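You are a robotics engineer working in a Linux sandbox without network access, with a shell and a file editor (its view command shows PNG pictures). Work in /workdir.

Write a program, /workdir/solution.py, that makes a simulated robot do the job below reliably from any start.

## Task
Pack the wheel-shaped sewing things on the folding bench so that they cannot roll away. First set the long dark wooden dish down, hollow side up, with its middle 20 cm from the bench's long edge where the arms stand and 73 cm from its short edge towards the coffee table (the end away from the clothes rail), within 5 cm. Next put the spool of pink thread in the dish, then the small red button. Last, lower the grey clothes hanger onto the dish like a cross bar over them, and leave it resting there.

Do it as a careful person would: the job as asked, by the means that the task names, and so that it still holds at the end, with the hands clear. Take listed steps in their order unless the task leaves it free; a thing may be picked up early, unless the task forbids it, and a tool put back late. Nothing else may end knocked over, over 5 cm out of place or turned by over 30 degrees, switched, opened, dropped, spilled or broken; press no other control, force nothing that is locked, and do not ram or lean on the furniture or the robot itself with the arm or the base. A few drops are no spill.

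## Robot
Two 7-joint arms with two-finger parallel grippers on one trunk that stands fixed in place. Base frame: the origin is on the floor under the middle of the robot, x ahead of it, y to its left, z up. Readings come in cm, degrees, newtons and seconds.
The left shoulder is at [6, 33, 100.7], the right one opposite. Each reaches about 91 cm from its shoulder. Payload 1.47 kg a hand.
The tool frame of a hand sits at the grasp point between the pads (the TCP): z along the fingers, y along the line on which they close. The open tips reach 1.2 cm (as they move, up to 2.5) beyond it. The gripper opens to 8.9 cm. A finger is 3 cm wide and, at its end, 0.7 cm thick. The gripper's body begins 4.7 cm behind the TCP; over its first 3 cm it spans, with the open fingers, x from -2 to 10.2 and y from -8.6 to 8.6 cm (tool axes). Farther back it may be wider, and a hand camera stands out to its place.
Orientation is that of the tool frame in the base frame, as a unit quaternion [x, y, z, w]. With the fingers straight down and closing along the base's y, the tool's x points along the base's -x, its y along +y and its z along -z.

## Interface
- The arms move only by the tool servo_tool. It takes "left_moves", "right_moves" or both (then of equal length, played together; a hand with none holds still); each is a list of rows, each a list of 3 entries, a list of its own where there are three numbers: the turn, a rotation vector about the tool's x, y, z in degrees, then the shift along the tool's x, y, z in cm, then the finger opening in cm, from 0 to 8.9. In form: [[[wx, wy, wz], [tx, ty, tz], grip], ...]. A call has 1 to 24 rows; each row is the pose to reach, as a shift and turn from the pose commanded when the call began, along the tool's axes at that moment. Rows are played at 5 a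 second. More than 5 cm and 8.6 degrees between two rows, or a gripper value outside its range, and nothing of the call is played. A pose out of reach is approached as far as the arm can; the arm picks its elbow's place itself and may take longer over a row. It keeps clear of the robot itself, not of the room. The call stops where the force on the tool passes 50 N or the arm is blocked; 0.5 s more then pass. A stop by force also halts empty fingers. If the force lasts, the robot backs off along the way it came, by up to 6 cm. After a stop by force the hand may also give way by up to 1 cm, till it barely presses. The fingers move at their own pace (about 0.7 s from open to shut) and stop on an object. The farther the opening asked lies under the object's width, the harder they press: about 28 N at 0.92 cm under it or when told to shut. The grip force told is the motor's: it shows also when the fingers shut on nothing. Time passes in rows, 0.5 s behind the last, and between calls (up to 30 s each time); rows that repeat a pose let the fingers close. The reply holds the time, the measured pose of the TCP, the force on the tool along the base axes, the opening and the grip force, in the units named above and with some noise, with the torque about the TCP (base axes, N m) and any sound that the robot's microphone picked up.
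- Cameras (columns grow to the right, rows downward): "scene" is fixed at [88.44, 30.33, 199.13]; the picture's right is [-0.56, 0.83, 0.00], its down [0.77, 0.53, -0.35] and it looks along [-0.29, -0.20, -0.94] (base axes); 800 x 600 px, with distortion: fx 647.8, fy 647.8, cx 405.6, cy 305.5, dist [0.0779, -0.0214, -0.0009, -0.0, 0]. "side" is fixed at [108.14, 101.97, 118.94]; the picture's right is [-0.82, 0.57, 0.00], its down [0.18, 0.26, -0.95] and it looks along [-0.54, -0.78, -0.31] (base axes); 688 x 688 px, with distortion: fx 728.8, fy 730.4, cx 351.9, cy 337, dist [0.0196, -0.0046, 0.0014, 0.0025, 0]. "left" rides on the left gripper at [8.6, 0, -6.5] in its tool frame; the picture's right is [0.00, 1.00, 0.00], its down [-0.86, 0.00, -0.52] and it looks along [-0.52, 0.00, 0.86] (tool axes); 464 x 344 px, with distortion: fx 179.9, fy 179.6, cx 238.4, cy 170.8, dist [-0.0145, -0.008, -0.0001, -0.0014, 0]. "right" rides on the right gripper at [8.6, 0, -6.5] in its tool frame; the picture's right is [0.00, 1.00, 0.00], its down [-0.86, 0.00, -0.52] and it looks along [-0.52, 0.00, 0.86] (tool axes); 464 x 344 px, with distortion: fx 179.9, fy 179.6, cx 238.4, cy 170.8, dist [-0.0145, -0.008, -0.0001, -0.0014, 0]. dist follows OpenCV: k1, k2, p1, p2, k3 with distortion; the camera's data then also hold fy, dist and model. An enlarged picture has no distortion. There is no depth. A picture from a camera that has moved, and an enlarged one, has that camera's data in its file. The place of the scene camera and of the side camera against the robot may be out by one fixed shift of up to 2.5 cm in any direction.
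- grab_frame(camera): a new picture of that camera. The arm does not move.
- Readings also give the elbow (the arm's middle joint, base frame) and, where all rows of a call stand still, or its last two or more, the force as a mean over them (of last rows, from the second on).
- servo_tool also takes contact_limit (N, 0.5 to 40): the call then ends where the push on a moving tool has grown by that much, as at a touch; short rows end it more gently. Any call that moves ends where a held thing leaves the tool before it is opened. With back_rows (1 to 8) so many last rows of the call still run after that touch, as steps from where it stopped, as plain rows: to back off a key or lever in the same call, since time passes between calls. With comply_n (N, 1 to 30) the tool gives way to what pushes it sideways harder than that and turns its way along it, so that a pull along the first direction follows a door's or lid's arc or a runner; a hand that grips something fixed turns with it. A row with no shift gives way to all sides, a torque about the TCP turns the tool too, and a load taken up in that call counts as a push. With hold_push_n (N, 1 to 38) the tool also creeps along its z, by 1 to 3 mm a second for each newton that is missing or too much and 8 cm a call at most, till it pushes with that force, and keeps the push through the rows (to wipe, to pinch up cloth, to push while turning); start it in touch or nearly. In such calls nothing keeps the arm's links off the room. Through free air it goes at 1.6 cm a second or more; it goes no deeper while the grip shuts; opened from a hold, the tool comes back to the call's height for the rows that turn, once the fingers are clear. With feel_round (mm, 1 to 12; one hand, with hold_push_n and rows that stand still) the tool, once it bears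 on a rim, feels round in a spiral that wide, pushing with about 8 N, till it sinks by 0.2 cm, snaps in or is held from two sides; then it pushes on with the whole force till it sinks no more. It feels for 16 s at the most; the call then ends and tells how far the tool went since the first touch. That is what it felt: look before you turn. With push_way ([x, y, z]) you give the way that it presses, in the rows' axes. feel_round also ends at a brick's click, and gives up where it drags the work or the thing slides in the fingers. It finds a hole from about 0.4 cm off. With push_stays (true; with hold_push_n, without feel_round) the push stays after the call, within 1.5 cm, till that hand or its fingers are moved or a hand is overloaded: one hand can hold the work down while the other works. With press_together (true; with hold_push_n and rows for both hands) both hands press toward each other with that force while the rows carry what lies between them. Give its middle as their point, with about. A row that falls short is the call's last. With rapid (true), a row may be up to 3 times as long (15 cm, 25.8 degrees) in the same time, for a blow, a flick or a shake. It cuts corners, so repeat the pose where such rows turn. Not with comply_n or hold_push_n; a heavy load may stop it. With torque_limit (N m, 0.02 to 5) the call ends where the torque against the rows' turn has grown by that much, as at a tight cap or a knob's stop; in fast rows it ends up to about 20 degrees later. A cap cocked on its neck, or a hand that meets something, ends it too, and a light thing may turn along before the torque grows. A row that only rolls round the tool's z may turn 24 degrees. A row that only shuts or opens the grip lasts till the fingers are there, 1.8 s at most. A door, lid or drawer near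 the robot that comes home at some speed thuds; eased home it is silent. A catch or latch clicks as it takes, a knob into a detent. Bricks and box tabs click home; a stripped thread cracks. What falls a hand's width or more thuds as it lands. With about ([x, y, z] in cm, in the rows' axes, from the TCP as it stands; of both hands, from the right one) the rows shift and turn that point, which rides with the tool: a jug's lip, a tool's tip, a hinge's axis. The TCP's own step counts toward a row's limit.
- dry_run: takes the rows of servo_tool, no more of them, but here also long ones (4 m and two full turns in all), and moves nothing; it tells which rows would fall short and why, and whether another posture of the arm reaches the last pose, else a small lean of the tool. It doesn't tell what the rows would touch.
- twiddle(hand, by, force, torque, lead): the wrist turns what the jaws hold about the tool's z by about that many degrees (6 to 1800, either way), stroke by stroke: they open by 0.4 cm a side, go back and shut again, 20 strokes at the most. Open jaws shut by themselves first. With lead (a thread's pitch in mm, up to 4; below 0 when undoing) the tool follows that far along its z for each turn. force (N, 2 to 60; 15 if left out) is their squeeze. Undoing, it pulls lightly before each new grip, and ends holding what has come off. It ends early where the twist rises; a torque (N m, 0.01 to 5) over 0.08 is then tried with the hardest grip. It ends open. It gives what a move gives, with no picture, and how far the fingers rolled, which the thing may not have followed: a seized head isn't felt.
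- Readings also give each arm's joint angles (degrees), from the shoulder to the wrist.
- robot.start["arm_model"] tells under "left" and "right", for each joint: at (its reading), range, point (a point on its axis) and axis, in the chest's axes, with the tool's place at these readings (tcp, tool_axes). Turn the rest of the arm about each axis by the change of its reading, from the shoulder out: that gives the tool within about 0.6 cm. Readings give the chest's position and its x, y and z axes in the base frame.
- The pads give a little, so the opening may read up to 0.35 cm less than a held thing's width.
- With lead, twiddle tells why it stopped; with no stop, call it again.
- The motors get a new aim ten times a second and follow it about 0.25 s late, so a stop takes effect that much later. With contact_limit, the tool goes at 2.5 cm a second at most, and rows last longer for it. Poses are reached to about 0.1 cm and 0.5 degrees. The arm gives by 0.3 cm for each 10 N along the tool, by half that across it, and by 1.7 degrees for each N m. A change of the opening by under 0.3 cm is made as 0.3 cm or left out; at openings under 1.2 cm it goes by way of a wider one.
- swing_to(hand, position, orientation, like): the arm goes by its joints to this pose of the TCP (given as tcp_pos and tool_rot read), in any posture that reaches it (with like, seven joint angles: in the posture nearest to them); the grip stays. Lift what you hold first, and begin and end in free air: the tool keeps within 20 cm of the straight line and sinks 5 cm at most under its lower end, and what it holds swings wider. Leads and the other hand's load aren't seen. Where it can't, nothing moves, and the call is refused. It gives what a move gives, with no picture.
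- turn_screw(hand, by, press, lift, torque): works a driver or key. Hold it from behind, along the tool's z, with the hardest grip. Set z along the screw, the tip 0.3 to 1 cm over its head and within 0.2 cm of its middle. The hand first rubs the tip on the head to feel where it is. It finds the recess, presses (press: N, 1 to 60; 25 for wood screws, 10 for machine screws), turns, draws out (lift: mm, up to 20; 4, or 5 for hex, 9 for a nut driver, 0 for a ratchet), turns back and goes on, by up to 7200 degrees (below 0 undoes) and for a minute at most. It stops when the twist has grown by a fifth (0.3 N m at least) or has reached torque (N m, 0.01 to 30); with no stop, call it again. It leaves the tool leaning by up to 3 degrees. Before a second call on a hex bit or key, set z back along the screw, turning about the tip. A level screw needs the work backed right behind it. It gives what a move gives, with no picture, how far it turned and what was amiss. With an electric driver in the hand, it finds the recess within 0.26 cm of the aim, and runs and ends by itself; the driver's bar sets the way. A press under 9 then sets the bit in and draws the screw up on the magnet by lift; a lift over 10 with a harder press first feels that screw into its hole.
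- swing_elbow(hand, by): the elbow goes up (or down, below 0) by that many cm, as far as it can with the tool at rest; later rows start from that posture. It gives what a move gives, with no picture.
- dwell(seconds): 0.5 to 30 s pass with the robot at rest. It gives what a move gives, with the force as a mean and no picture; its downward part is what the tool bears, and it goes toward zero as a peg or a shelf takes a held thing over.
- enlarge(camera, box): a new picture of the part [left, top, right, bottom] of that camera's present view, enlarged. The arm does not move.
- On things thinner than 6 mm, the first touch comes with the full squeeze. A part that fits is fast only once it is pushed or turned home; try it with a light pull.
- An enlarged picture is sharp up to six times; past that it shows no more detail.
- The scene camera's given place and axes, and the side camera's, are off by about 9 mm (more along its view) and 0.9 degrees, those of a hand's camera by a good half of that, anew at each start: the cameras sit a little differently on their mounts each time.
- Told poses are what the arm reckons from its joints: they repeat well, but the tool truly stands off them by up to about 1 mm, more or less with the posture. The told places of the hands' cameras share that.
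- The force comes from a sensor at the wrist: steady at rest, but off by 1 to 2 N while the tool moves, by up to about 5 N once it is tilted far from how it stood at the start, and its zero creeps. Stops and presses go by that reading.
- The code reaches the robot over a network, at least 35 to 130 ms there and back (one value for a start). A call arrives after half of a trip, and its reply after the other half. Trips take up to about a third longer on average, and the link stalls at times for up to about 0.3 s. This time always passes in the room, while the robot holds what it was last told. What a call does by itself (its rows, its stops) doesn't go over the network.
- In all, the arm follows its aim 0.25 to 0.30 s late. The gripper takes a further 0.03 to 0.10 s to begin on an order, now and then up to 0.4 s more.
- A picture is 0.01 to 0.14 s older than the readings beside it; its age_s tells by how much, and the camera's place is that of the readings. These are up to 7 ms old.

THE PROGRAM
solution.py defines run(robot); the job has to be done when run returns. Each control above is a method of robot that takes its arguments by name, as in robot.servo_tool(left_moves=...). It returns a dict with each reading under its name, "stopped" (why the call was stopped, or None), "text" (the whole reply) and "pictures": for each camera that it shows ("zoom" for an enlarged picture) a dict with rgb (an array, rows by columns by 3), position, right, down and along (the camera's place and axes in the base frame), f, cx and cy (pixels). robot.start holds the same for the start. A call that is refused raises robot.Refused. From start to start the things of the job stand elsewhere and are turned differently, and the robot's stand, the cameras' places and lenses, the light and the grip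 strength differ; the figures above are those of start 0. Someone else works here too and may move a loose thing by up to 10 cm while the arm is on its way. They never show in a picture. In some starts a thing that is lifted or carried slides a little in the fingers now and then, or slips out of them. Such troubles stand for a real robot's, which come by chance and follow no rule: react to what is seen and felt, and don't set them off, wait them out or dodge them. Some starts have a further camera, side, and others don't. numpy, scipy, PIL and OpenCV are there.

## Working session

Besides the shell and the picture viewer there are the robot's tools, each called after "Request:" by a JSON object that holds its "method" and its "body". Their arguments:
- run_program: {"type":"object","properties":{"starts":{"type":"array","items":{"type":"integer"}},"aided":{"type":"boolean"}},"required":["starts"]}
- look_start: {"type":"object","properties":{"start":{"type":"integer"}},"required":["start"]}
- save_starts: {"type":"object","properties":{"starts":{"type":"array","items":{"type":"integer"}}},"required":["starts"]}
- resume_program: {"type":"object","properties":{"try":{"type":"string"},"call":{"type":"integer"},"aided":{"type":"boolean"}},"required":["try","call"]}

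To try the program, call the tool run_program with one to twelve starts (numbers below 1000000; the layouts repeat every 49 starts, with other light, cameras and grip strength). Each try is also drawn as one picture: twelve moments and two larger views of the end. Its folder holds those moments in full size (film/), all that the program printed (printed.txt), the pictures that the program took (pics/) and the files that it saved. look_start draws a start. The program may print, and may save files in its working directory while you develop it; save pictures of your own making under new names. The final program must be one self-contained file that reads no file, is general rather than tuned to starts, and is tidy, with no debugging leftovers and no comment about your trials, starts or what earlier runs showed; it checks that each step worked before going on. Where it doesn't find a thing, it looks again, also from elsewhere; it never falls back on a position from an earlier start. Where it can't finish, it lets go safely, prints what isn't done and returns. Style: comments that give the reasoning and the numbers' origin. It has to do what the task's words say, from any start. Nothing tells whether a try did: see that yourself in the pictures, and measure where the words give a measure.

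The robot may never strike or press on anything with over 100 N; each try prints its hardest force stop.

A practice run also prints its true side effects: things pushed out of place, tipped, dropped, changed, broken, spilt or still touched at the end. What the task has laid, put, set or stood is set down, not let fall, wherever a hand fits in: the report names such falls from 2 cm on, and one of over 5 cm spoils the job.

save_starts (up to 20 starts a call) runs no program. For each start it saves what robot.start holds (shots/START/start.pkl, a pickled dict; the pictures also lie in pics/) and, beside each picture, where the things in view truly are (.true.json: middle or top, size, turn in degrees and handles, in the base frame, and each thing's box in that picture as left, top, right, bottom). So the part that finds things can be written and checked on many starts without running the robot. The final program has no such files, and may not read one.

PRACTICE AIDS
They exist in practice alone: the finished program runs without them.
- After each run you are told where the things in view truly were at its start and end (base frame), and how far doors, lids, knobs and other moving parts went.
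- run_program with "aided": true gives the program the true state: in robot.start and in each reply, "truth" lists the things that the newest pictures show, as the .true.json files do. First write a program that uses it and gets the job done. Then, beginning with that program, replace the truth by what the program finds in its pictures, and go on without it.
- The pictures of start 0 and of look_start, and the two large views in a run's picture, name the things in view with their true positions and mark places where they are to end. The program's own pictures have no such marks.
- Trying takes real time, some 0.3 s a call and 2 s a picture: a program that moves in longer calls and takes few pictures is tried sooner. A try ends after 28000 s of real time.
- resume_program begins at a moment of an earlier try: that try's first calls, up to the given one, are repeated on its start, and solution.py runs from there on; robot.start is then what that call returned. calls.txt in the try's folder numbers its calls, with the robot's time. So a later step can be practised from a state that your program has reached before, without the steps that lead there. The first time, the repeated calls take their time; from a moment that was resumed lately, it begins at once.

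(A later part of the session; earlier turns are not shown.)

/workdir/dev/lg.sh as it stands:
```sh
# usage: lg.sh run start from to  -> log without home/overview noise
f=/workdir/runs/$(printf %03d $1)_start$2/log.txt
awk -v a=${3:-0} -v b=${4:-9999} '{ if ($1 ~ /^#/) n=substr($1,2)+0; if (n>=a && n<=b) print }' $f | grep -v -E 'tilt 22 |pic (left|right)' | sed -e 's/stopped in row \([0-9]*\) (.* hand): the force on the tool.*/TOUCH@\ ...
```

```bash
cd /workdir && sh dev/lg.sh 11 2 19 125 | grep -v -E 'snap|FOUND|^  (spool|button|hanger)' | cut -c1-150 | head -70; echo; sh dev/lg.sh 11 18 96 145 | grep -E 'held|~~|PLAN|Look|AIM|spool \[|button \[' | cut -c1-190
```

```text
  dish [55.87, 42.66, 76.14] yaw 73.9 | err [-0.13, -0.14] z 80.6 yaw -106.0 tilt 0
PLAN (0.1s) dish left cost 10 from [50.49, 44.21, 79.94] yaw 74 tilt 60 to [61.51, 28.44, 79.94] yaw 90 tilt 60 on True
   #20 t39.4 swing left [49.63, 42.69, 99.58] yaw -0 tilt 25 F[0.0, -0.4, -1.0] w8.89 q[-17, -21, 2, 142, 12, 35, -23] 
  CHECK dish [55.9, 42.73, 76.14] yaw 73.9 | err [-0.1, -0.07] z 80.6 yaw -106.0 tilt 0
   #22 t41.7 swing left [50.15, 46.64, 96.15] yaw 74 tilt 60 F[0.5, -0.6, -2.2] w8.89 q[41, -35, -60, 150, 84, 7, -35] 
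   #23 t44.5 servo left [46.3, 45.43, 82.45] yaw 74 tilt 60 F[0.6, -0.7, -2.3] w2.68 q[66, -22, -99, 152, 117, 28, -79] 
  CHECK dish [55.86, 42.55, 76.14] yaw 73.8 | err [-0.14, -0.25] z 80.6 yaw -106.0 tilt 0
   #27 t51.9 servo left [46.34, 45.47, 82.4] yaw 74 tilt 60 F[0.6, -0.8, -2.5] w2.68 q[66, -23, -100, 152, 117, 29, -79] 
   #28 t55.9 servo left [50.54, 44.34, 79.91] yaw 74 tilt 60 F[0.4, -0.6, -2.3] w2.68 q[88, -30, -117, 144, 127, 26, -91] 
      ~~ wooden dish [56.0, 42.8, 80.6] yaw -106.0 tilt 0 -> [56.4, 42.7, 80.9] yaw -106.0 tilt 4
   #29 t57.1 servo left [50.7, 44.33, 80.18] yaw 74 tilt 61 F[0.8, -0.5, 2.8] w0.91 q[87, -30, -116, 144, 127, 27, -91] 
   #30 t59.7 servo left [50.57, 44.31, 83.46] yaw 74 tilt 72 F[0.3, -0.5, -5.5] w0.88 q[78, -31, -112, 149, 122, 38, -91] held [-0.01, 3.08, 5.38] til
   #31 t62.5 servo left [59.57, 31.67, 83.68] yaw 86 tilt 74 F[0.5, -0.4, -5.7] w0.88 q[117, -32, -122, 144, 175, 51, -116] held [0.02, 3.04, 5.3] til
   #32 t65.1 servo left [59.51, 31.65, 82.28] yaw 86 tilt 86 F[0.5, -0.5, -5.9] w0.88 q[121, -43, -131, 146, 162, 72, -119] held [-0.0, 3.05, 5.38] ti
   #33 t67.9 servo left [50.8, 44.41, 83.77] yaw 73 tilt 73 F[1.1, -0.4, -5.2] w0.88 q[97, -18, -131, 150, 122, 52, -82] held [0.01, 3.13, 5.37] tilt 
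   #34 t70.7 servo left [50.61, 44.28, 83.75] yaw 74 tilt 61 F[0.4, -0.6, -5.3] w0.88 q[99, -9, -125, 149, 122, 39, -70] held [0.01, 3.02, 5.33] tilt 
   #35 t73.7 servo left [50.71, 44.35, 80.27] yaw 74 tilt 62 F[-0.6, 0.1, -1.5] w0.88 q[101, -20, -130, 146, 126, 37, -83] held [0.02, 3.42, 4.99] til
      ~~ wooden dish [56.5, 42.7, 80.9] yaw -106.0 tilt 4 -> [56.2, 42.8, 80.6] yaw -106.0 tilt 0
   #36 t74.9 servo left [50.71, 44.36, 80.19] yaw 74 tilt 61 F[0.1, -0.5, -2.5] w2.73 q[101, -20, -130, 146, 125, 36, -82] 
   #37 t77.0 servo left [46.51, 45.61, 82.61] yaw 74 tilt 61 F[0.5, -0.6, -2.2] w2.73 q[92, -6, -125, 154, 116, 45, -70] 
   #38 t79.2 servo left [50.38, 46.68, 96.19] yaw 74 tilt 61 F[0.2, -0.6, -2.3] w2.73 q[99, 24, -132, 150, 103, 55, -32] 
Looking again: the left hand did not get there (fell short).
   #39 t80.8 servo left [50.37, 46.68, 96.16] yaw 74 tilt 61 F[0.0, -0.6, -2.4] w8.89 q[99, 24, -132, 150, 103, 55, -32] 
  dish [55.99, 42.64, 76.14] yaw 73.8 | err [-0.21, -0.16] z 80.6 yaw -106.0 tilt 0
PLAN (0.2s) dish left cost 30 from [50.61, 44.2, 79.94] yaw 74 tilt 60 to [61.51, 28.44, 79.94] yaw 90 tilt 60 on True
   #46 t93.8 swing left [49.81, 42.63, 99.67] yaw -0 tilt 25 F[-0.3, -0.6, -1.0] w8.89 q[-17, -21, 3, 142, 12, 35, -23] 
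  CHECK dish [56.06, 42.7, 76.14] yaw 73.9 | err [-0.14, -0.1] z 80.6 yaw -106.0 tilt 0
   #48 t96.1 swing left [50.38, 46.57, 96.19] yaw 74 tilt 60 F[0.0, -0.6, -2.1] w8.89 q[40, -34, -60, 149, 84, 8, -34] 
   #49 t99.1 servo left [46.54, 45.61, 82.47] yaw 74 tilt 60 F[0.3, -0.7, -2.2] w2.68 q[67, -21, -100, 152, 117, 30, -79] 
  CHECK dish [56.01, 42.56, 76.14] yaw 73.8 | err [-0.19, -0.24] z 80.6 yaw -106.0 tilt 0
   #53 t106.1 servo left [46.53, 45.5, 82.36] yaw 74 tilt 60 F[0.5, -0.5, -2.1] w2.68 q[67, -21, -101, 152, 117, 30, -79] 
   #54 t110.1 servo left [50.65, 44.26, 79.97] yaw 74 tilt 60 F[0.2, -0.5, -2.5] w2.68 q[88, -30, -117, 144, 128, 26, -91] 
      ~~ wooden dish [56.2, 42.8, 80.6] yaw -106.0 tilt 0 -> [56.5, 42.7, 80.9] yaw -106.0 tilt 4
   #55 t111.3 servo left [50.79, 44.21, 80.17] yaw 74 tilt 61 F[1.2, -1.6, 1.5] w0.91 q[88, -30, -117, 144, 128, 28, -92] 
   #56 t113.8 servo left [50.68, 44.31, 83.36] yaw 74 tilt 71 F[0.6, -0.6, -5.4] w0.88 q[79, -30, -113, 149, 123, 39, -91] held [0.07, 3.12, 5.42] til
   #57 t116.3 servo left [59.47, 31.72, 83.75] yaw 87 tilt 74 F[0.4, -0.5, -5.3] w0.88 q[109, -41, -115, 144, 176, 51, -126] held [0.02, 3.09, 5.39] t
   #58 t118.8 servo left [59.45, 31.8, 82.39] yaw 87 tilt 86 F[0.3, -0.6, -5.5] w0.88 q[113, -50, -125, 145, 160, 69, -126] held [0.01, 3.14, 5.43] ti
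   #59 t121.6 servo left [50.78, 44.2, 83.65] yaw 75 tilt 73 F[0.4, -0.9, -5.7] w0.88 q[81, -28, -115, 149, 123, 42, -91] held [0.02, 3.04, 5.39] tilt
   #60 t124.2 servo left [50.78, 44.18, 83.73] yaw 74 tilt 61 F[0.0, -0.8, -5.2] w0.88 q[80, -20, -107, 147, 124, 30, -78] held [0.02, 3.07, 5.44] til
   #61 t127.2 servo left [50.82, 44.21, 80.24] yaw 74 tilt 61 F[-0.5, -0.2, -1.7] w0.88 q[90, -28, -119, 145, 127, 30, -90] held [0.06, 3.5, 5.04] til
      ~~ wooden dish [56.7, 42.6, 80.9] yaw -107.0 tilt 4 -> [56.3, 42.7, 80.6] yaw -107.0 tilt 0
   #62 t128.4 servo left [50.84, 44.23, 80.16] yaw 74 tilt 61 F[0.5, -0.8, -2.2] w2.65 q[90, -28, -119, 144, 127, 29, -89] 
   #63 t130.4 servo left [46.59, 45.42, 82.58] yaw 74 tilt 61 F[0.3, -0.8, -2.1] w2.65 q[70, -16, -104, 153, 117, 36, -76] 
   #64 t132.6 servo left [50.36, 46.51, 96.21] yaw 74 tilt 61 F[0.3, -1.0, -2.3] w2.65 q[37, -32, -58, 149, 89, 12, -38] 
Looking again: the left hand did not get there (fell short).
   #65 t134.0 servo left [50.36, 46.5, 96.2] yaw 74 tilt 61 F[0.4, -0.9, -2.2] w8.89 q[37, -32, -58, 149, 89, 12, -38] 
  dish [56.17, 42.55, 76.14] yaw 73.1 | err [-0.13, -0.15] z 80.6 yaw -107.0 tilt 0
PLAN (0.2s) dish left cost 50 from [50.81, 44.18, 79.94] yaw 73 tilt 60 to [61.51, 28.44, 79.94] yaw 90 tilt 60 on True
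   #72 t144.4 swing left [49.95, 42.64, 99.63] yaw 0 tilt 25 F[0.1, -0.9, -1.2] w8.89 q[-17, -20, 3, 141, 12, 36, -22] 
  CHECK dish [56.29, 42.9, 76.14] yaw 73.1 | err [-0.01, 0.2] z 80.6 yaw -107.0 tilt 0
   #74 t146.7 swing left [50.55, 47.03, 96.1] yaw 73 tilt 60 F[0.3, -0.2, -2.7] w8.89 q[37, -30, -59, 148, 84, 14, -34] 
   #75 t149.4 servo left [46.79, 45.76, 82.48] yaw 73 tilt 60 F[0.1, -0.6, -2.1] w2.68 q[71, -17, -105, 152, 115, 34, -75] 
  CHECK dish [56.18, 42.45, 76.14] yaw 73.0 | err [-0.12, -0.25] z 80.6 yaw -107.0 tilt 0
   #79 t155.7 servo left [46.78, 45.87, 82.45] yaw 73 tilt 60 F[0.5, -1.0, -2.1] w2.68 q[71, -17, -105, 152, 114, 34, -75] 
   #80 t159.7 servo left [50.95, 44.5, 79.91] yaw 73 tilt 60 F[0.3, -0.8, -1.9] w2.68 q[91, -29, -119, 143, 125, 27, -88] 
      ~~ wooden dish [56.3, 42.7, 80.6] yaw -107.0 tilt 0 -> [56.7, 42.6, 80.9] yaw -107.0 tilt 4
   #81 t161.1 servo left [51.04, 44.45, 80.16] yaw 73 tilt 61 F[0.0, -1.2, 3.2] w0.91 q[90, -29, -119, 144, 125, 28, -89] 
   #82 t163.7 servo left [51.05, 44.49, 83.37] yaw 73 tilt 72 F[0.6, -0.8, -5.5] w0.88 q[81, -29, -115, 148, 121, 40, -89] held [-0.13, 3.06, 5.36] ti
   #83 t166.4 servo left [59.47, 31.72, 83.61] yaw 86 tilt 73 F[0.5, -0.5, -5.5] w0.88 q[128, -24, -132, 144, 175, 51, -108] held [-0.08, 3.1, 5.38] t
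   #84 t169.1 servo left [59.49, 31.77, 82.34] yaw 86 tilt 85 F[0.5, -0.6, -5.7] w0.88 q[130, -36, -137, 146, 166, 73, -112] held [-0.07, 3.13, 5.38] 
   #85 t171.8 servo left [51.03, 44.55, 83.72] yaw 73 tilt 73 F[0.7, -0.6, -5.3] w0.88 q[111, -14, -144, 150, 123, 56, -80] held [-0.1, 3.09, 5.39] ti
   #86 t174.4 servo left [51.12, 44.36, 83.77] yaw 73 tilt 61 F[0.5, -0.6, -5.1] w0.88 q[113, -8, -140, 148, 120, 41, -68] held [-0.13, 3.12, 5.36] ti
   #87 t177.6 servo left [50.97, 44.52, 80.23] yaw 73 tilt 61 F[-0.2, -0.9, -0.7] w0.88 q[115, -17, -144, 146, 123, 41, -78] held [-0.13, 3.48, 4.98] 
      ~~ wooden dish [56.7, 42.6, 80.9] yaw -106.0 tilt 4 -> [56.4, 42.7, 80.6] yaw -106.0 tilt 0
   #88 t179.7 servo left [50.98, 44.52, 80.24] yaw 73 tilt 61 F[0.3, -0.8, -2.1] w2.73 q[115, -17, -144, 146, 123, 41, -78] 
   #89 t181.7 servo left [46.76, 45.74, 82.57] yaw 73 tilt 61 F[0.4, -0.7, -2.1] w2.73 q[109, -5, -143, 154, 116, 46, -70] 
   #90 t183.9 servo left [50.55, 46.96, 96.16] yaw 73 tilt 61 F[0.3, -0.2, -2.0] w2.73 q[111, 18, -143, 149, 100, 50, -34] 
Looking again: the left hand did not get there (fell short).
   #91 t185.3 servo left [50.58, 46.95, 96.14] yaw 73 tilt 61 F[0.5, -0.7, -2.1] w8.89 q[112, 18, -144, 149, 100, 49, -35] 
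  dish [56.2, 42.61, 76.14] yaw 73.4 | err [-0.2, -0.09] z 80.6 yaw -106.0 tilt 0

  spool [54.35, -5.21, 77.5] yaw 76.2 LYING sc 1.79 | err [0.15, -0.01] z 77.4 yaw -12.0 tilt 90
  button [56.15, 13.04, 76.3] yaw 0.0 sc 1.33 | err [0.25, 0.14] z 76.2 yaw 86.0 tilt 0
PLAN (0.1s) spool left cost 9 from [53.97, -5.11, 79.12] yaw -14 tilt 10 to [67.9, 7.09, 81.27] yaw 1 tilt 10 on True
  CHECK spool [54.38, -5.32, 77.5] yaw 82.3 LYING sc 0.77 | err [0.18, -0.12] z 77.4 yaw -12.0 tilt 90
   #108 t209.2 servo left [53.9, -5.29, 80.09] yaw -7 tilt 10 F[0.8, 0.2, -0.2] w4.32 q[49, 34, -10, 102, 0, 37, 34] held [-0.11, -0.01, 1.8] tilt 90 
   #109 t213.0 servo left [68.07, 7.07, 83.87] yaw 2 tilt 10 F[0.8, 0.4, 0.0] w4.28 q[34, 41, -13, 83, 6, 47, 22] held [-0.19, -0.03, 2.37] tilt 90 
  AIM shift [0.0, -0.08, 0.0] grip change [0.0, 0.0]
   #112 t214.5 servo left [67.97, 6.99, 83.85] yaw 1 tilt 10 F[0.7, 0.4, -0.1] w4.28 q[34, 42, -13, 83, 6, 48, 22] held [-0.29, -0.0, 2.44] tilt 91 
   #113 t217.7 servo left [67.95, 7.06, 81.84] yaw 1 tilt 10 F[0.8, 0.4, 0.6] w4.28 q[34, 43, -13, 84, 6, 46, 22] held [-0.27, 0.07, 2.43] tilt 91 TOUCH@13
  spool [68.23, 7.03, 79.6] yaw 91.7 ON LYING sc 1.85 | err [0.03, -0.07] z 79.4 yaw 1.0 tilt 89
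  button [56.24, 13.07, 76.3] yaw 0.0 sc 1.32 | err [0.34, 0.17] z 76.2 yaw 86.0 tilt 0
PLAN (0.2s) button left cost 19 from [56.24, 13.07, 78.55] yaw -15 tilt 0 to [68.46, 1.06, 81.3] yaw -89 tilt 0 on True
  CHECK button [56.15, 12.97, 76.3] yaw 0.0 sc 0.69 | err [0.25, 0.07] z 76.2 yaw 86.0 tilt 0
   #131 t250.4 servo left [56.15, 12.94, 79.88] yaw -15 tilt 0 F[0.6, 0.3, 0.0] w2.16 q[8, 27, 15, 111, -10, 43, 14] held [-0.26, 0.01, 2.38] tilt 0 
   #132 t253.6 servo left [63.18, 6.07, 84.6] yaw -58 tilt 0 F[0.4, 0.2, -0.2] w1.2 q[9, 40, 22, 83, -16, 60, -23] held [1.8, -4.06, 6.31] tilt 12 stopped in row 13 (left hand): the held thi
Looking again: the thing has left the fingers.
```

```bash
cd /workdir && wc -l src/*.py dev/*.py && cat dev/mk.sh && cat src/a_geometry.py
```

```text
   222 src/a_geometry.py
   315 src/b_vision.py
   219 src/c_things.py
   136 src/d_hand.py
   500 src/e_job.py
    60 dev/cal.py
    26 dev/cal2.py
    30 dev/col.py
    32 dev/dishfit.py
    17 dev/e1.py
    32 dev/e2.py
    23 dev/e3.py
    44 dev/e4.py
    51 dev/fing.py
    15 dev/hfit.py
    82 dev/hooks.py
    14 dev/mont.py
    33 dev/off.py
    42 dev/sim.py
    19 dev/summ.py
    35 dev/xlib.py
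  1947 total
cd /workdir; cat src/*.py > main.py
if [ "$1" = clean ]; then cp main.py solution.py; else cat main.py dev/hooks.py $1 > solution.py; fi
python3 -c "import ast;ast.parse(open('solution.py').read())"
"""Set the wooden dish at its place, put spool and button in, lay the hanger across.

The program works in rounds: it looks the bench over with the two hand cameras, does the
first step that the pictures show to be still open, and looks again. So a slip, or a thing
that somebody has moved, only leads to that step being done anew.

Units are cm, degrees and newtons, in the robot's base frame unless said otherwise.
"""
import copy
from collections import namedtuple

import cv2
import numpy as np
from scipy import ndimage
from scipy.optimize import least_squares, minimize
from scipy.spatial import cKDTree
from scipy.spatial.transform import Rotation

# The task's measures for the dish's middle.
FROM_LONG_EDGE, FROM_SHORT_EDGE, TOLERANCE = 20.0, 73.0, 5.0

X, Y, UP = np.eye(3)


class Setback(Exception):
    """A step went wrong in a way that a fresh look and another go may mend."""


class DeadEnd(Exception):
    """The job cannot be carried on."""


# ------------------------------------------------------------------ geometry

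def unit(v):
    return v / np.linalg.norm(v, axis=-1, keepdims=True)


def turn(rotation_vector):
    return Rotation.from_rotvec(rotation_vector, degrees=True).as_matrix()


def rotation_vector(matrix):
    return Rotation.from_matrix(matrix).as_rotvec(degrees=True)


def heading(v):
    return np.degrees(np.arctan2(v[1], v[0]))


def angle_between(a, b):
    return np.degrees(np.arccos(np.clip(unit(a) @ unit(b), -1, 1)))


def ramp(value, low, high):
    """0 at `low`, 1 at `high`, straight in between."""
    return np.clip((value - low) / (high - low), 0, 1)


class Pose:
    """A frame with origin p and axes R. Calling it takes points out of that frame."""

    def __init__(self, p=(0, 0, 0), R=np.eye(3)):
        self.p, self.R = np.array(p, float), R

    def __call__(self, points):
        return np.asarray(points) @ self.R.T + self.p

    def __matmul__(self, other):
        return Pose(self(other.p), self.R @ other.R)

    def inverse(self):
        return Pose(-self.p @ self.R, self.R.T)

    def shifted(self, by):
        return Pose(self.p + by, self.R)

    def nudged(self, by):
        """Shifted by by[:3] and turned by by[3:] about its own origin."""
        return Pose(self.p + by[:3], turn(by[3:]) @ self.R)

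    def toward(self, other, share):
        return self.nudged(share * np.r_[other.p - self.p, rotation_vector(other.R @ self.R.T)])

    def apart(self, other):
        """Distance and angle to another pose."""
        return np.linalg.norm(other.p - self.p), np.linalg.norm(rotation_vector(other.R @ self.R.T))


def level(p, yaw=0.0):
    return Pose(p, turn(yaw * UP))


def pointing_down(yaw, tilt):
    """Tool axes with the camera's side toward `yaw` and the fingers leaning that way by `tilt`."""
    return turn(yaw * UP) @ turn(-tilt * Y) @ turn(180 * X)


# Points on a thing's edges or rods, and the way the edge runs at each. Seen in a picture,
# an edge runs with its dark side on the right.
Outline = namedtuple("Outline", "points tangents")


def outline(lines, spacing):
    points, tangents = [], []
    for line in lines:
        for a, b in zip(np.array(line[:-1], float), np.array(line[1:], float)):
            n = max(1, round(np.linalg.norm(b - a) / spacing))
            points += [a + (b - a) * (i + 0.5) / n for i in range(n)]
            tangents += [unit(b - a)] * n
    return Outline(np.array(points), np.array(tangents))


# ------------------------------------------------------------------ shapes

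FULL_OPEN = 8.9
FINGER_HALF_WIDTH = 1.5


def tip_reach(width):
    """How far the fingertips stand beyond the TCP, as gauged against a flat top."""
    return np.interp(width, [0, 2, 3, 4, 5, 7, FULL_OPEN], [2.4, 2.46, 2.42, 2.34, 2.19, 1.8, 1.13])


def hand_boxes(width):
    """Boxes (low corner, high corner) round the +y half of a hand, in the tool frame."""
    tip, pad = tip_reach(width), width / 2
    return np.array([
        [[-1.5, pad, tip - 1.7], [1.5, pad + 0.8, tip]],              # fingertip
        [[-1.5, pad, tip - 4.0], [1.5, pad + 1.4, tip - 1.7]],        # finger
        [[-1.8, pad - 0.3, tip - 5.8], [1.8, pad + 3.0, tip - 4.0]],  # knuckle
        [[-2.0, 0.0, -8.0], [2.0, pad + 4.5, tip - 5.8]],             # linkage
        [[-4.0, 0.0, -25.0], [4.0, 6.5, -6.5]],                       # body
        [[0.0, 0.0, -12.0], [10.4, 2.5, -4.6]],                       # camera on its stalk
    ])


def corners(box):
    return np.stack(np.meshgrid(*box.T), -1).reshape(-1, 3)


def hand_gap(tool, boxes, points):
    """The least distance from the hand's boxes to the points."""
    local = tool.inverse()(points)[:, None]
    local[..., 1] = abs(local[..., 1])
    outside = np.maximum(np.maximum(boxes[:, 0] - local, local - boxes[:, 1]), 0)
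    return np.sqrt((outside ** 2).sum(-1).min(initial=np.inf))


def finger_outline():
    """The edges of the wide-open fingers that the hand's own camera sees against the room."""
    pad, tip = 4.44, 1.13
    lines = np.array([
        [(1.5, pad + 0.25, tip), (1.5, pad + 0.65, tip)],   # end
        [(1.5, pad + 0.78, 0.9), (1.5, pad + 0.78, -0.2)],  # back, thin part
        [(1.5, pad + 0.88, -0.8), (1.5, pad + 0.88, -2.4)],  # back, thick part
        [(-1.1, pad, 1.09), (1.1, pad, 1.09)],              # pad, lower edge
        [(-1.38, pad, -3.0), (-1.38, pad, 0.6)],            # pad, far edge
    ])
    return outline(list(lines) + list(lines[:, ::-1] * [1, -1, 1]), 0.2)


# The dish's frame has its origin on the bench under its middle and x along its length.
# It is 43 by 12.4 cm and 9.3 cm high at its ends; the curves below are fitted to its rim
# and floor. It stands on two skids that lie 5 cm to either side of the middle.
DISH_HALF_LENGTH, DISH_WALL = 21.45, 0.5


def dish_half_width(x):
    t = np.minimum((x / DISH_HALF_LENGTH) ** 2, 1)
    return 6.14 - 2.27 * t - 1.24 * t ** 2


def dish_inside(x, y):
    """Height of the dish's inner face over the bench."""
    t = np.minimum((x / DISH_HALF_LENGTH) ** 2, 1)
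    floor, rim = 2.1 + 7.5 * t - 1.4 * t ** 2, 3.95 + 6.5 * t - 1.15 * t ** 2
    return floor + (rim - floor) * np.minimum((y / dish_half_width(x)) ** 2, 1)


def dish_points(along, across):
    """Points of the inner face, given as shares (-1 to 1) of half length and half width."""
    along, across = np.broadcast_arrays(along, across)
    x = along.ravel() * DISH_HALF_LENGTH
    y = across.ravel() * dish_half_width(x)
    return np.c_[x, y, dish_inside(x, y)]


def dish_outline():
    # The edge seen against the bench is the middle of the wall's thickness.
    half = np.r_[dish_points(np.linspace(-1, 1, 31), 1), dish_points(1, np.linspace(0.8, -1, 7))]
    half -= DISH_WALL / 2 * UP
    return outline([half, half * [-1, -1, 1]], 1.0)


def dish_cloud():
    face = dish_points(np.linspace(-1, 1, 37)[:, None], np.linspace(-1, 1, 11))
    skids = [(x, y, 0.0) for x in (-5, 5) for y in np.arange(-4, 4.1)]
    return np.r_[face, skids]


# The hanger's frame has its origin in the middle of its straight bar, x along that bar and
# y toward the hook. It is 43 by 22.2 cm, of rod 0.7 cm thick; these are the rod's bends.
ROD_RADIUS, HANGER_MIDDLE = 0.35, np.array([0, 6.0, 0])
HANGER_HALF = np.array([(0, 0, 0), (19.5, 0, 0), (20.6, 0.55, 0), (21.15, 1.6, 0), (20.85, 2.7, 0),
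                        (20.0, 3.3, 0), (3.6, 11.9, 0), (0, 13.0, 0)])
HANGER_HOOK = [(0, 13, 0), (0, 15.6, 0), (-2, 17.8, 0), (-2.45, 19.1, 0), (-2.1, 20.4, 0), (-1, 21.3, 0),
               (1, 21.3, 0), (2.1, 20.4, 0), (2.5, 18.6, 0)]

# Spool (2.8 by 4.3 cm) and button (2.2 by 0.4 cm) as stacks of discs about their middle:
# radius, bottom, top, and whether the disc is white rather than of the thing's own colour.
SPOOL_DISCS = [(1.4, -2.15, -1.8, True), (1.22, -1.8, 1.8, False), (1.4, 1.8, 2.15, True)]
BUTTON_DISCS = [(1.08, -0.2, 0.2, False)]
CIRCLE = np.array([turn(a * UP) @ X for a in range(0, 360, 20)])

# The bench's two edges as far as they are bare of laundry, from the corner where they meet.
BENCH_CORNER = outline([[(0, 140, 0), (0, 0, 0), (24, 0, 0)]], 1.0)

FINGERS, DISH_RIM = finger_outline(), dish_outline()
HANGER_RODS = outline([HANGER_HALF, HANGER_HALF * [-1, 1, 1], HANGER_HOOK], 1.0)
```

```bash
cd /workdir && cat src/b_vision.py
```

```text
# ------------------------------------------------------------------ seeing

class View:
    """A hand camera's picture, with the hand's pose and the maps drawn from its colours."""

    def __init__(self, picture, tool, width):
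        self.rgb, self.tool, self.width = picture["rgb"].astype(np.float32), tool, width
        axes = np.c_[picture["right"], picture["down"], picture["along"]]
        self.told = self.camera = Pose(picture["position"], Rotation.from_matrix(axes).as_matrix())
        self.focal = np.array([picture["f"], picture.get("fy", picture["f"])])
        self.centre = np.array([picture["cx"], picture["cy"]])
        self.distortion = np.array(picture.get("dist", np.zeros(5)), float)
        self.maps = {}

    def develop(self, mount, wood):
        """Correct the camera's pose by `mount` and sort the colours against that of the wood.

        Divided by the bench's colour, the wood is (1, 1, 1) under any light or colour cast.
        Red over green is then about 3 for the button, 1.6 for the thread and under 1 for
        anything white or grey; blue over green is 1.1 for the button and 1.4 for the thread.
        The dish is a quarter as bright as the wood, a shadow on the wood half as bright.
        """
        self.camera = self.tool @ mount @ self.tool.inverse() @ self.told
        r, g, b = cv2.split(cv2.GaussianBlur(self.rgb, (0, 0), 0.7) / np.float32(wood))
        # The added constants keep the grain of dark places from counting as colour.
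        rosy, bluish = (r - g) / (r + g + 0.3), (b - g) / (b + g + 0.15)
        # A coloured patch ends at half its own peak, so that glare does not change its size.
        peak = np.maximum(cv2.dilate(rosy, np.ones((5, 5), np.uint8)), 0.01)
        coloured = ramp(rosy / peak, 0.35, 0.65) * ramp(peak, 0.07, 0.12) * ramp(r, 0.25, 0.35)
        deep_red = ramp(peak - np.maximum(bluish, 0), 0.12, 0.24)
        self.maps = {
            "light": r,
            "dark": ramp(r, 0.55, 0.35),
            "grey": b - r,
            "wood": ramp(abs(bluish), 0.09, 0.05) * ramp(abs(rosy), 0.09, 0.05) * ramp(r, 0.35, 0.45),
            "red": coloured * (0.7 + 0.3 * deep_red),
            "pink": coloured * (1 - 0.6 * deep_red),
            "white": ramp(rosy, 0.05, 0.0) * ramp(bluish, 0.05, 0.1) * ramp(g, 0.4, 0.55),
        }
        fingers = [self.tool(corners(box) * [1, side, 1]) for box in hand_boxes(self.width)[:4] for side in (1, -1)]
        self.maps = self.without(fingers).maps
        return self

    def without(self, bodies):
        """A copy that is blind where the bodies, each a set of points, show."""
        hidden = np.zeros(self.rgb.shape[:2], np.uint8)
        for points in bodies:
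            cv2.fillConvexPoly(hidden, cv2.convexHull(np.int32(np.rint(self.project(points, limit=np.inf)))), 1)
        hidden = cv2.dilate(hidden, np.ones((5, 5), np.uint8)) > 0
        view = copy.copy(self)
        view.maps = {name: np.where(hidden, np.nan, values) for name, values in self.maps.items()}
        return view

    def project(self, points, limit=3.5):
        """Pixels of points; far off the picture where the lens model no longer holds."""
        local = self.camera.inverse()(points)
        x, y = (local[..., i] / np.maximum(local[..., 2], 0.5) for i in (0, 1))
        rr = x * x + y * y
        k1, k2, p1, p2, k3 = self.distortion
        capped = np.minimum(rr, 3.5)
        radial = 1 + capped * (k1 + capped * (k2 + capped * k3))
        pixels = np.stack([x * radial + 2 * p1 * x * y + p2 * (rr + 2 * x * x),
                           y * radial + 2 * p2 * x * y + p1 * (rr + 2 * y * y)], -1)
        return np.where((rr < limit)[..., None], pixels * self.focal + self.centre, -1e3)

    def hit(self, pixel, height):
        """Where the ray through a pixel comes down to a height."""
        matrix = np.r_[np.c_[np.diag(self.focal), self.centre], [UP]]
        ray = self.camera.R @ np.r_[cv2.undistortPoints(np.array([[pixel]], float), matrix, self.distortion).ravel(), 1]
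        return self.camera.p + ray * (height - self.camera.p[2]) / min(ray[2], -0.01)

    def scale(self, points):
        """Pixels to the cm at these points."""
        return self.focal[0] / np.maximum(self.camera.inverse()(points)[..., 2], 1)

    def read(self, name, pixels):
        """A map's values at pixels; NaN off the picture and behind the fingers."""
        return ndimage.map_coordinates(self.maps[name], [pixels[..., 1], pixels[..., 0]], order=1, cval=np.nan)

    def normals(self, pose, shape):
        """Pixels of an outline, and the way from its dark to its light side at each."""
        pixels = self.project(pose(shape.points))
        along = self.project(pose(shape.points + 0.05 * shape.tangents)) - pixels + 1e-9
        return pixels, unit(np.c_[along[:, 1], -along[:, 0]])

    def seek(self, pose, shape, reach, rod):
        """Look up to `reach` cm to both sides of an outline for the edge or rod it stands for.

        Gives the pixels found, their normals, which points are in sight and which were found.
        """
        pixels, normals = self.normals(pose, shape)
        scale = self.scale(pose(shape.points))[:, None]
        steps = np.linspace(-1, 1, 41)
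        offsets = steps * np.maximum(reach * scale, 1.5)

        def profile(name, aside):
            return self.read(name, pixels[:, None] + (offsets + aside)[..., None] * normals[:, None])

        if rod:
            wide = ROD_RADIUS * scale
            middle = (profile("grey", -0.5 * wide) + profile("grey", 0.5 * wide)) / 2
            response = middle - np.maximum(profile("grey", -1.5 * wide - 1.5), profile("grey", 1.5 * wide + 1.5))
        else:
            inner = profile("light", -1.2)
            response = (profile("light", 1.2) - inner) * ramp(inner, 0.85, 0.6)
        in_sight = ~np.isnan(response[:, len(steps) // 2])
        response = np.nan_to_num(response) * (1 - 0.25 * steps ** 2)  # of two alike, take the nearer
        best, each = response.argmax(1), np.arange(len(pixels))
        found = in_sight & (response[each, best] > 0.06) & (abs(steps[best]) < 1)
        return pixels + offsets[each, best, None] * normals, normals, in_sight, found


def snap(views, pose, shape, freedom, reaches, rod=False):
    """Pull an outline onto the pictures; gives its pose and the share of it that was met.

    `freedom` is how far each of three shifts and three turns may be expected to be off.
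    """
    freedom, x = np.array(freedom, float), np.zeros(6)
    for reach in reaches:
        sought = [view.seek(pose.nudged(x * freedom), shape, reach, rod) for view in views]

        def misses(x):
            points = pose.nudged(x * freedom)(shape.points)
            return np.concatenate([((view.project(points) - pixels) * normals).sum(1)[found] / view.scale(points)[found]
                                   for view, (pixels, normals, _, found) in zip(views, sought)])

        x = least_squares(lambda x: np.r_[misses(x) / (0.25 * reach), 0.5 * x], x, loss="cauchy", max_nfev=25).x
    in_sight = sum(entry[2].sum() for entry in sought)
    return pose.nudged(x * freedom), (abs(misses(x)) < 0.6 * reaches[-1]).sum() / max(in_sight, 30)


def wood_colour(views):
    """The bench is the warmest large patch in sight: far more red than blue."""
    pixels = np.concatenate([view.rgb[::3, ::3].reshape(-1, 3) for view in views])
    warmth = pixels[:, 0] - pixels[:, 2]
    return np.median(pixels[warmth > 0.75 * np.percentile(warmth, 92)], axis=0)


def camera_mount(views, wood):
    """How the camera sits off its told place, from where the open fingers show in its pictures.

    Only the fingers stay dark in every picture. They fix the camera's shift and its roll;
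    what is left of its pitch and yaw matters little for things that are near the fingers.
    """
    first = views[0]
    brightest = np.max([cv2.GaussianBlur(view.rgb[..., 0], (0, 0), 0.7) for view in views], axis=0) / wood[0]
    first.camera, first.maps = first.tool.inverse() @ first.told, {"light": brightest}
    normals = first.normals(Pose(), FINGERS)[1]
    grid = np.arange(-2.1, 2.11, 0.15)  # some four times the mount's stated error
    shifts = np.stack(np.meshgrid(grid, grid, grid), -1).reshape(-1, 3)
    pixels = first.project(FINGERS.points + shifts[:, None])
    outer, inner = (np.log(np.clip(first.read("light", pixels + 2.5 * way * normals), 0.1, 0.7)) for way in (1, -1))
    shift = shifts[np.nan_to_num(outer - inner).mean(1).argmax()]
    # In the camera's own axes the roll is the turn about z.
    camera = first.camera
    first.camera = Pose()
    fingers, met = snap([first], camera.inverse() @ Pose(shift), FINGERS, (0.5, 0.5, 0.5, 0, 0, 1), (0.25, 0.15, 0.1))
    if met < 0.4:
        raise DeadEnd("a hand camera does not show its own fingers")
    return (camera @ fingers).inverse()


class Chart:
    """A grid over the ground that the arms can reach, for maps as seen from straight above."""

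    CELL = 0.5

    def __init__(self, cell=CELL):
        self.cell = cell
        self.xy = np.stack(np.meshgrid(np.arange(30, 105, cell), np.arange(-95, 95, cell), indexing="ij"), -1)

    def points(self, height):
        return np.dstack([self.xy, np.full(self.xy.shape[:2], height)])

    def layers(self, views, name, height):
        return np.array([view.read(name, view.project(self.points(height))) for view in views], np.float32)

    def merged(self, views, name, height):
        layers = self.layers(views, name, height)
        return np.nansum(layers, 0) / np.maximum(np.isfinite(layers).sum(0, dtype=np.float32), 1)

    def sweep(self, stencils, yaws, allowed=True):
        """The place and yaw at which the stencils (map, points, weights) add up highest."""
        best = (-np.inf, None, None)
        half = int(max(np.linalg.norm(points, axis=1).max() for _, points, _ in stencils) / self.cell) + 1
        for yaw in yaws:
            total = 0
            for values, points, weights in stencils:
                kernel = np.zeros((2 * half + 1,) * 2, np.float32)
                cells = np.rint(level((0, 0, 0), yaw)(points)[:, :2] / self.cell).astype(int) + half
                np.add.at(kernel, tuple(cells.T), weights)
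                total = total + cv2.filter2D(values, -1, kernel, borderType=cv2.BORDER_CONSTANT)
            cell = np.unravel_index(np.where(allowed, total, -np.inf).argmax(), total.shape)
            if total[cell] > best[0]:
                best = (total[cell], self.xy[cell], yaw)
        return best[1:]


CHART = Chart()


def bench_height(views):
    """The height at which the pictures, laid onto a level plane, agree best with each other."""
    chart = Chart(1.0)

    def agreement(height):
        layers = chart.layers(views, "wood", height)
        detail = layers - ndimage.uniform_filter(np.nan_to_num(layers), (1, 7, 7))
        whole = ndimage.minimum_filter(np.isfinite(layers), (1, 7, 7))
        detail = np.where(whole, detail, 0).reshape(len(views), -1)
        products = detail @ detail.T
        return (products.sum() - products.trace()) / (products.trace() + 1e-6)

    rough = max(np.arange(55, 98, 1.5), key=agreement)  # from a low table to the arms' shoulders
    return max(rough + np.arange(-1.5, 1.6, 0.25), key=agreement)


class Bench:
    """The bench top: a frame at the corner that the task measures from, and its bare wood.

    The arms stand at the long edge, which has the clothes rail to their left; so the short
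    edge toward the coffee table is the one to their right.
    """

    def __init__(self, views, height):
        # The carpet has the wood's hue and up to 0.7 of its brightness, so the step counts, not the level.
        lit = ramp(CHART.merged(views, "light", height), 0.5, 0.9) * CHART.merged(views, "wood", height)
        inward = np.cross(UP, BENCH_CORNER.tangents)
        points = np.concatenate([BENCH_CORNER.points + step * inward for step in (0.5, 1.5, -0.5, -1.5)])
        xy, yaw = CHART.sweep([(lit, points, np.repeat([1.0, -1.0], len(points) // 2))], range(-10, 11))
        self.frame, met = snap(views, level(np.r_[xy, height], yaw), BENCH_CORNER, (1, 1, 0, 0, 0, 1), (1.5, 1.0))
        self.height, self.plain = height, met > 0.6
        self.on_top = self.margin(CHART.points(height)) > 0
        self.note_bare_wood(views)

    def margin(self, points):
        """How far points lie inside the two edges."""
        return self.frame.inverse()(points)[..., :2].min(-1)

    def is_covered(self, point):
        """Whether something broad lies within 2 cm, a finger's reach from its middle."""
        return self.covered[np.linalg.norm(CHART.xy - point[:2], axis=-1) < 2].any()

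    def note_bare_wood(self, views):
        # A spot is bare if any camera sees wood there: the others may see glare or be blocked.
        bare = np.nan_to_num(CHART.layers(views, "wood", self.height)).max(0) > 0.4
        self.room = ndimage.distance_transform_edt(ndimage.median_filter(bare, 3) & self.on_top) * CHART.cell
        # What is wider than 4 cm is laundry or the dish, not one of the small or thin things.
        self.covered = ndimage.binary_opening(~bare, np.ones((9, 9))) & self.on_top


def sweep_for_dish(views, bench):
    """A dark boat shape with lighter ground round it; its rim lies at several heights."""
    outward = np.cross(UP, DISH_RIM.tangents)
    stencils = []
    for low, high in ((0, 5), (5, 7.5), (7.5, 10)):
        band = (DISH_RIM.points[:, 2] > low) & (DISH_RIM.points[:, 2] <= high)
        rim, out = DISH_RIM.points[band], 1.5 * outward[band]
        dark = CHART.merged(views, "dark", bench.height + rim[:, 2].mean())
        stencils.append((dark, np.r_[rim - out, rim + out], np.repeat([1.0, -0.7], len(rim))))
    xy, yaw = CHART.sweep(stencils, range(0, 180, 3), bench.on_top)
    return level(np.r_[xy, bench.height], yaw)


def sweep_for_hanger(views, bench, height):
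    """Thin grey lines in the hanger's shape."""
    rods = cv2.morphologyEx(CHART.merged(views, "grey", height), cv2.MORPH_TOPHAT, np.ones((5, 5), np.uint8))
    rods = cv2.GaussianBlur(np.minimum(rods, 0.15), (0, 0), 1.2)
    xy, yaw = CHART.sweep([(rods, HANGER_RODS.points - HANGER_MIDDLE, 1.0)], range(0, 360, 3), bench.on_top)
    return level(np.r_[xy, height], yaw) @ Pose(-HANGER_MIDDLE)


class Patch:
    """A small square of a view round a spot, in which a drawn thing is held against the picture."""

    SIZE, SPAN = 72, 10.0  # pixels, and the cm they cover: over twice the spool's length

    def __init__(self, view, point, colour):
        self.view, self.zoom = view, self.SIZE / self.SPAN / view.scale(point)
        self.origin = view.project(point) - self.SIZE / 2 / self.zoom
        pixels = self.origin + np.dstack(np.meshgrid(*[np.arange(self.SIZE)] * 2)) / self.zoom
        coloured, white = view.read(colour, pixels), view.read("white", pixels)
        self.in_sight = np.isfinite(coloured)
        self.coloured, self.white = np.nan_to_num(coloured), np.nan_to_num(white)

    def match(self, pose, discs):
        """Near 1 where the discs, drawn from far to near, cover just their own colours."""
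        canvas = np.zeros((self.SIZE, self.SIZE, 3), np.uint8)
        eye = pose.inverse()(self.view.camera.p)[2]
        for radius, low, high, white in sorted(discs, key=lambda disc: -abs(disc[1] + disc[2] - 2 * eye)):
            rims = pose(np.r_[radius * CIRCLE + low * UP, radius * CIRCLE + high * UP])
            pixels = np.clip((self.view.project(rims) - self.origin) * self.zoom, -500, 500)
            cv2.fillConvexPoly(canvas, cv2.convexHull(np.int32(16 * pixels)),
                               (0, 255, 0) if white else (255, 0, 0), cv2.LINE_AA, 4)
        coloured, white = (canvas[..., i] / 255 * self.in_sight for i in (0, 1))
        met = (coloured * self.coloured + white * self.white).sum()
        unexplained = (self.coloured * (1 - coloured)).sum()
        return met / max(coloured.sum() + white.sum() + unexplained, 0.6 * canvas.sum() / 255, 1)


def blobs(view, colour):
    """The middles of the four largest patches of a colour, as pixels."""
    _, _, stats, centres = cv2.connectedComponentsWithStats(np.uint8(view.maps[colour] > 0.5))
    areas = stats[1:, cv2.CC_STAT_AREA]
    return [centres[1 + i] for i in np.argsort(-areas)[:4] if areas[i] >= 4]


def climb(score, steps):
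    """The arguments near zero at which a score is highest, and that score."""
    simplex = np.r_[[np.zeros(len(steps))], np.eye(len(steps))]
    result = minimize(lambda x: -score(x * steps), simplex[0], method="Nelder-Mead",
                      options={"initial_simplex": simplex, "xatol": 0.04, "fatol": 0.003, "maxfev": 120})
    return result.x * steps, -result.fun
```

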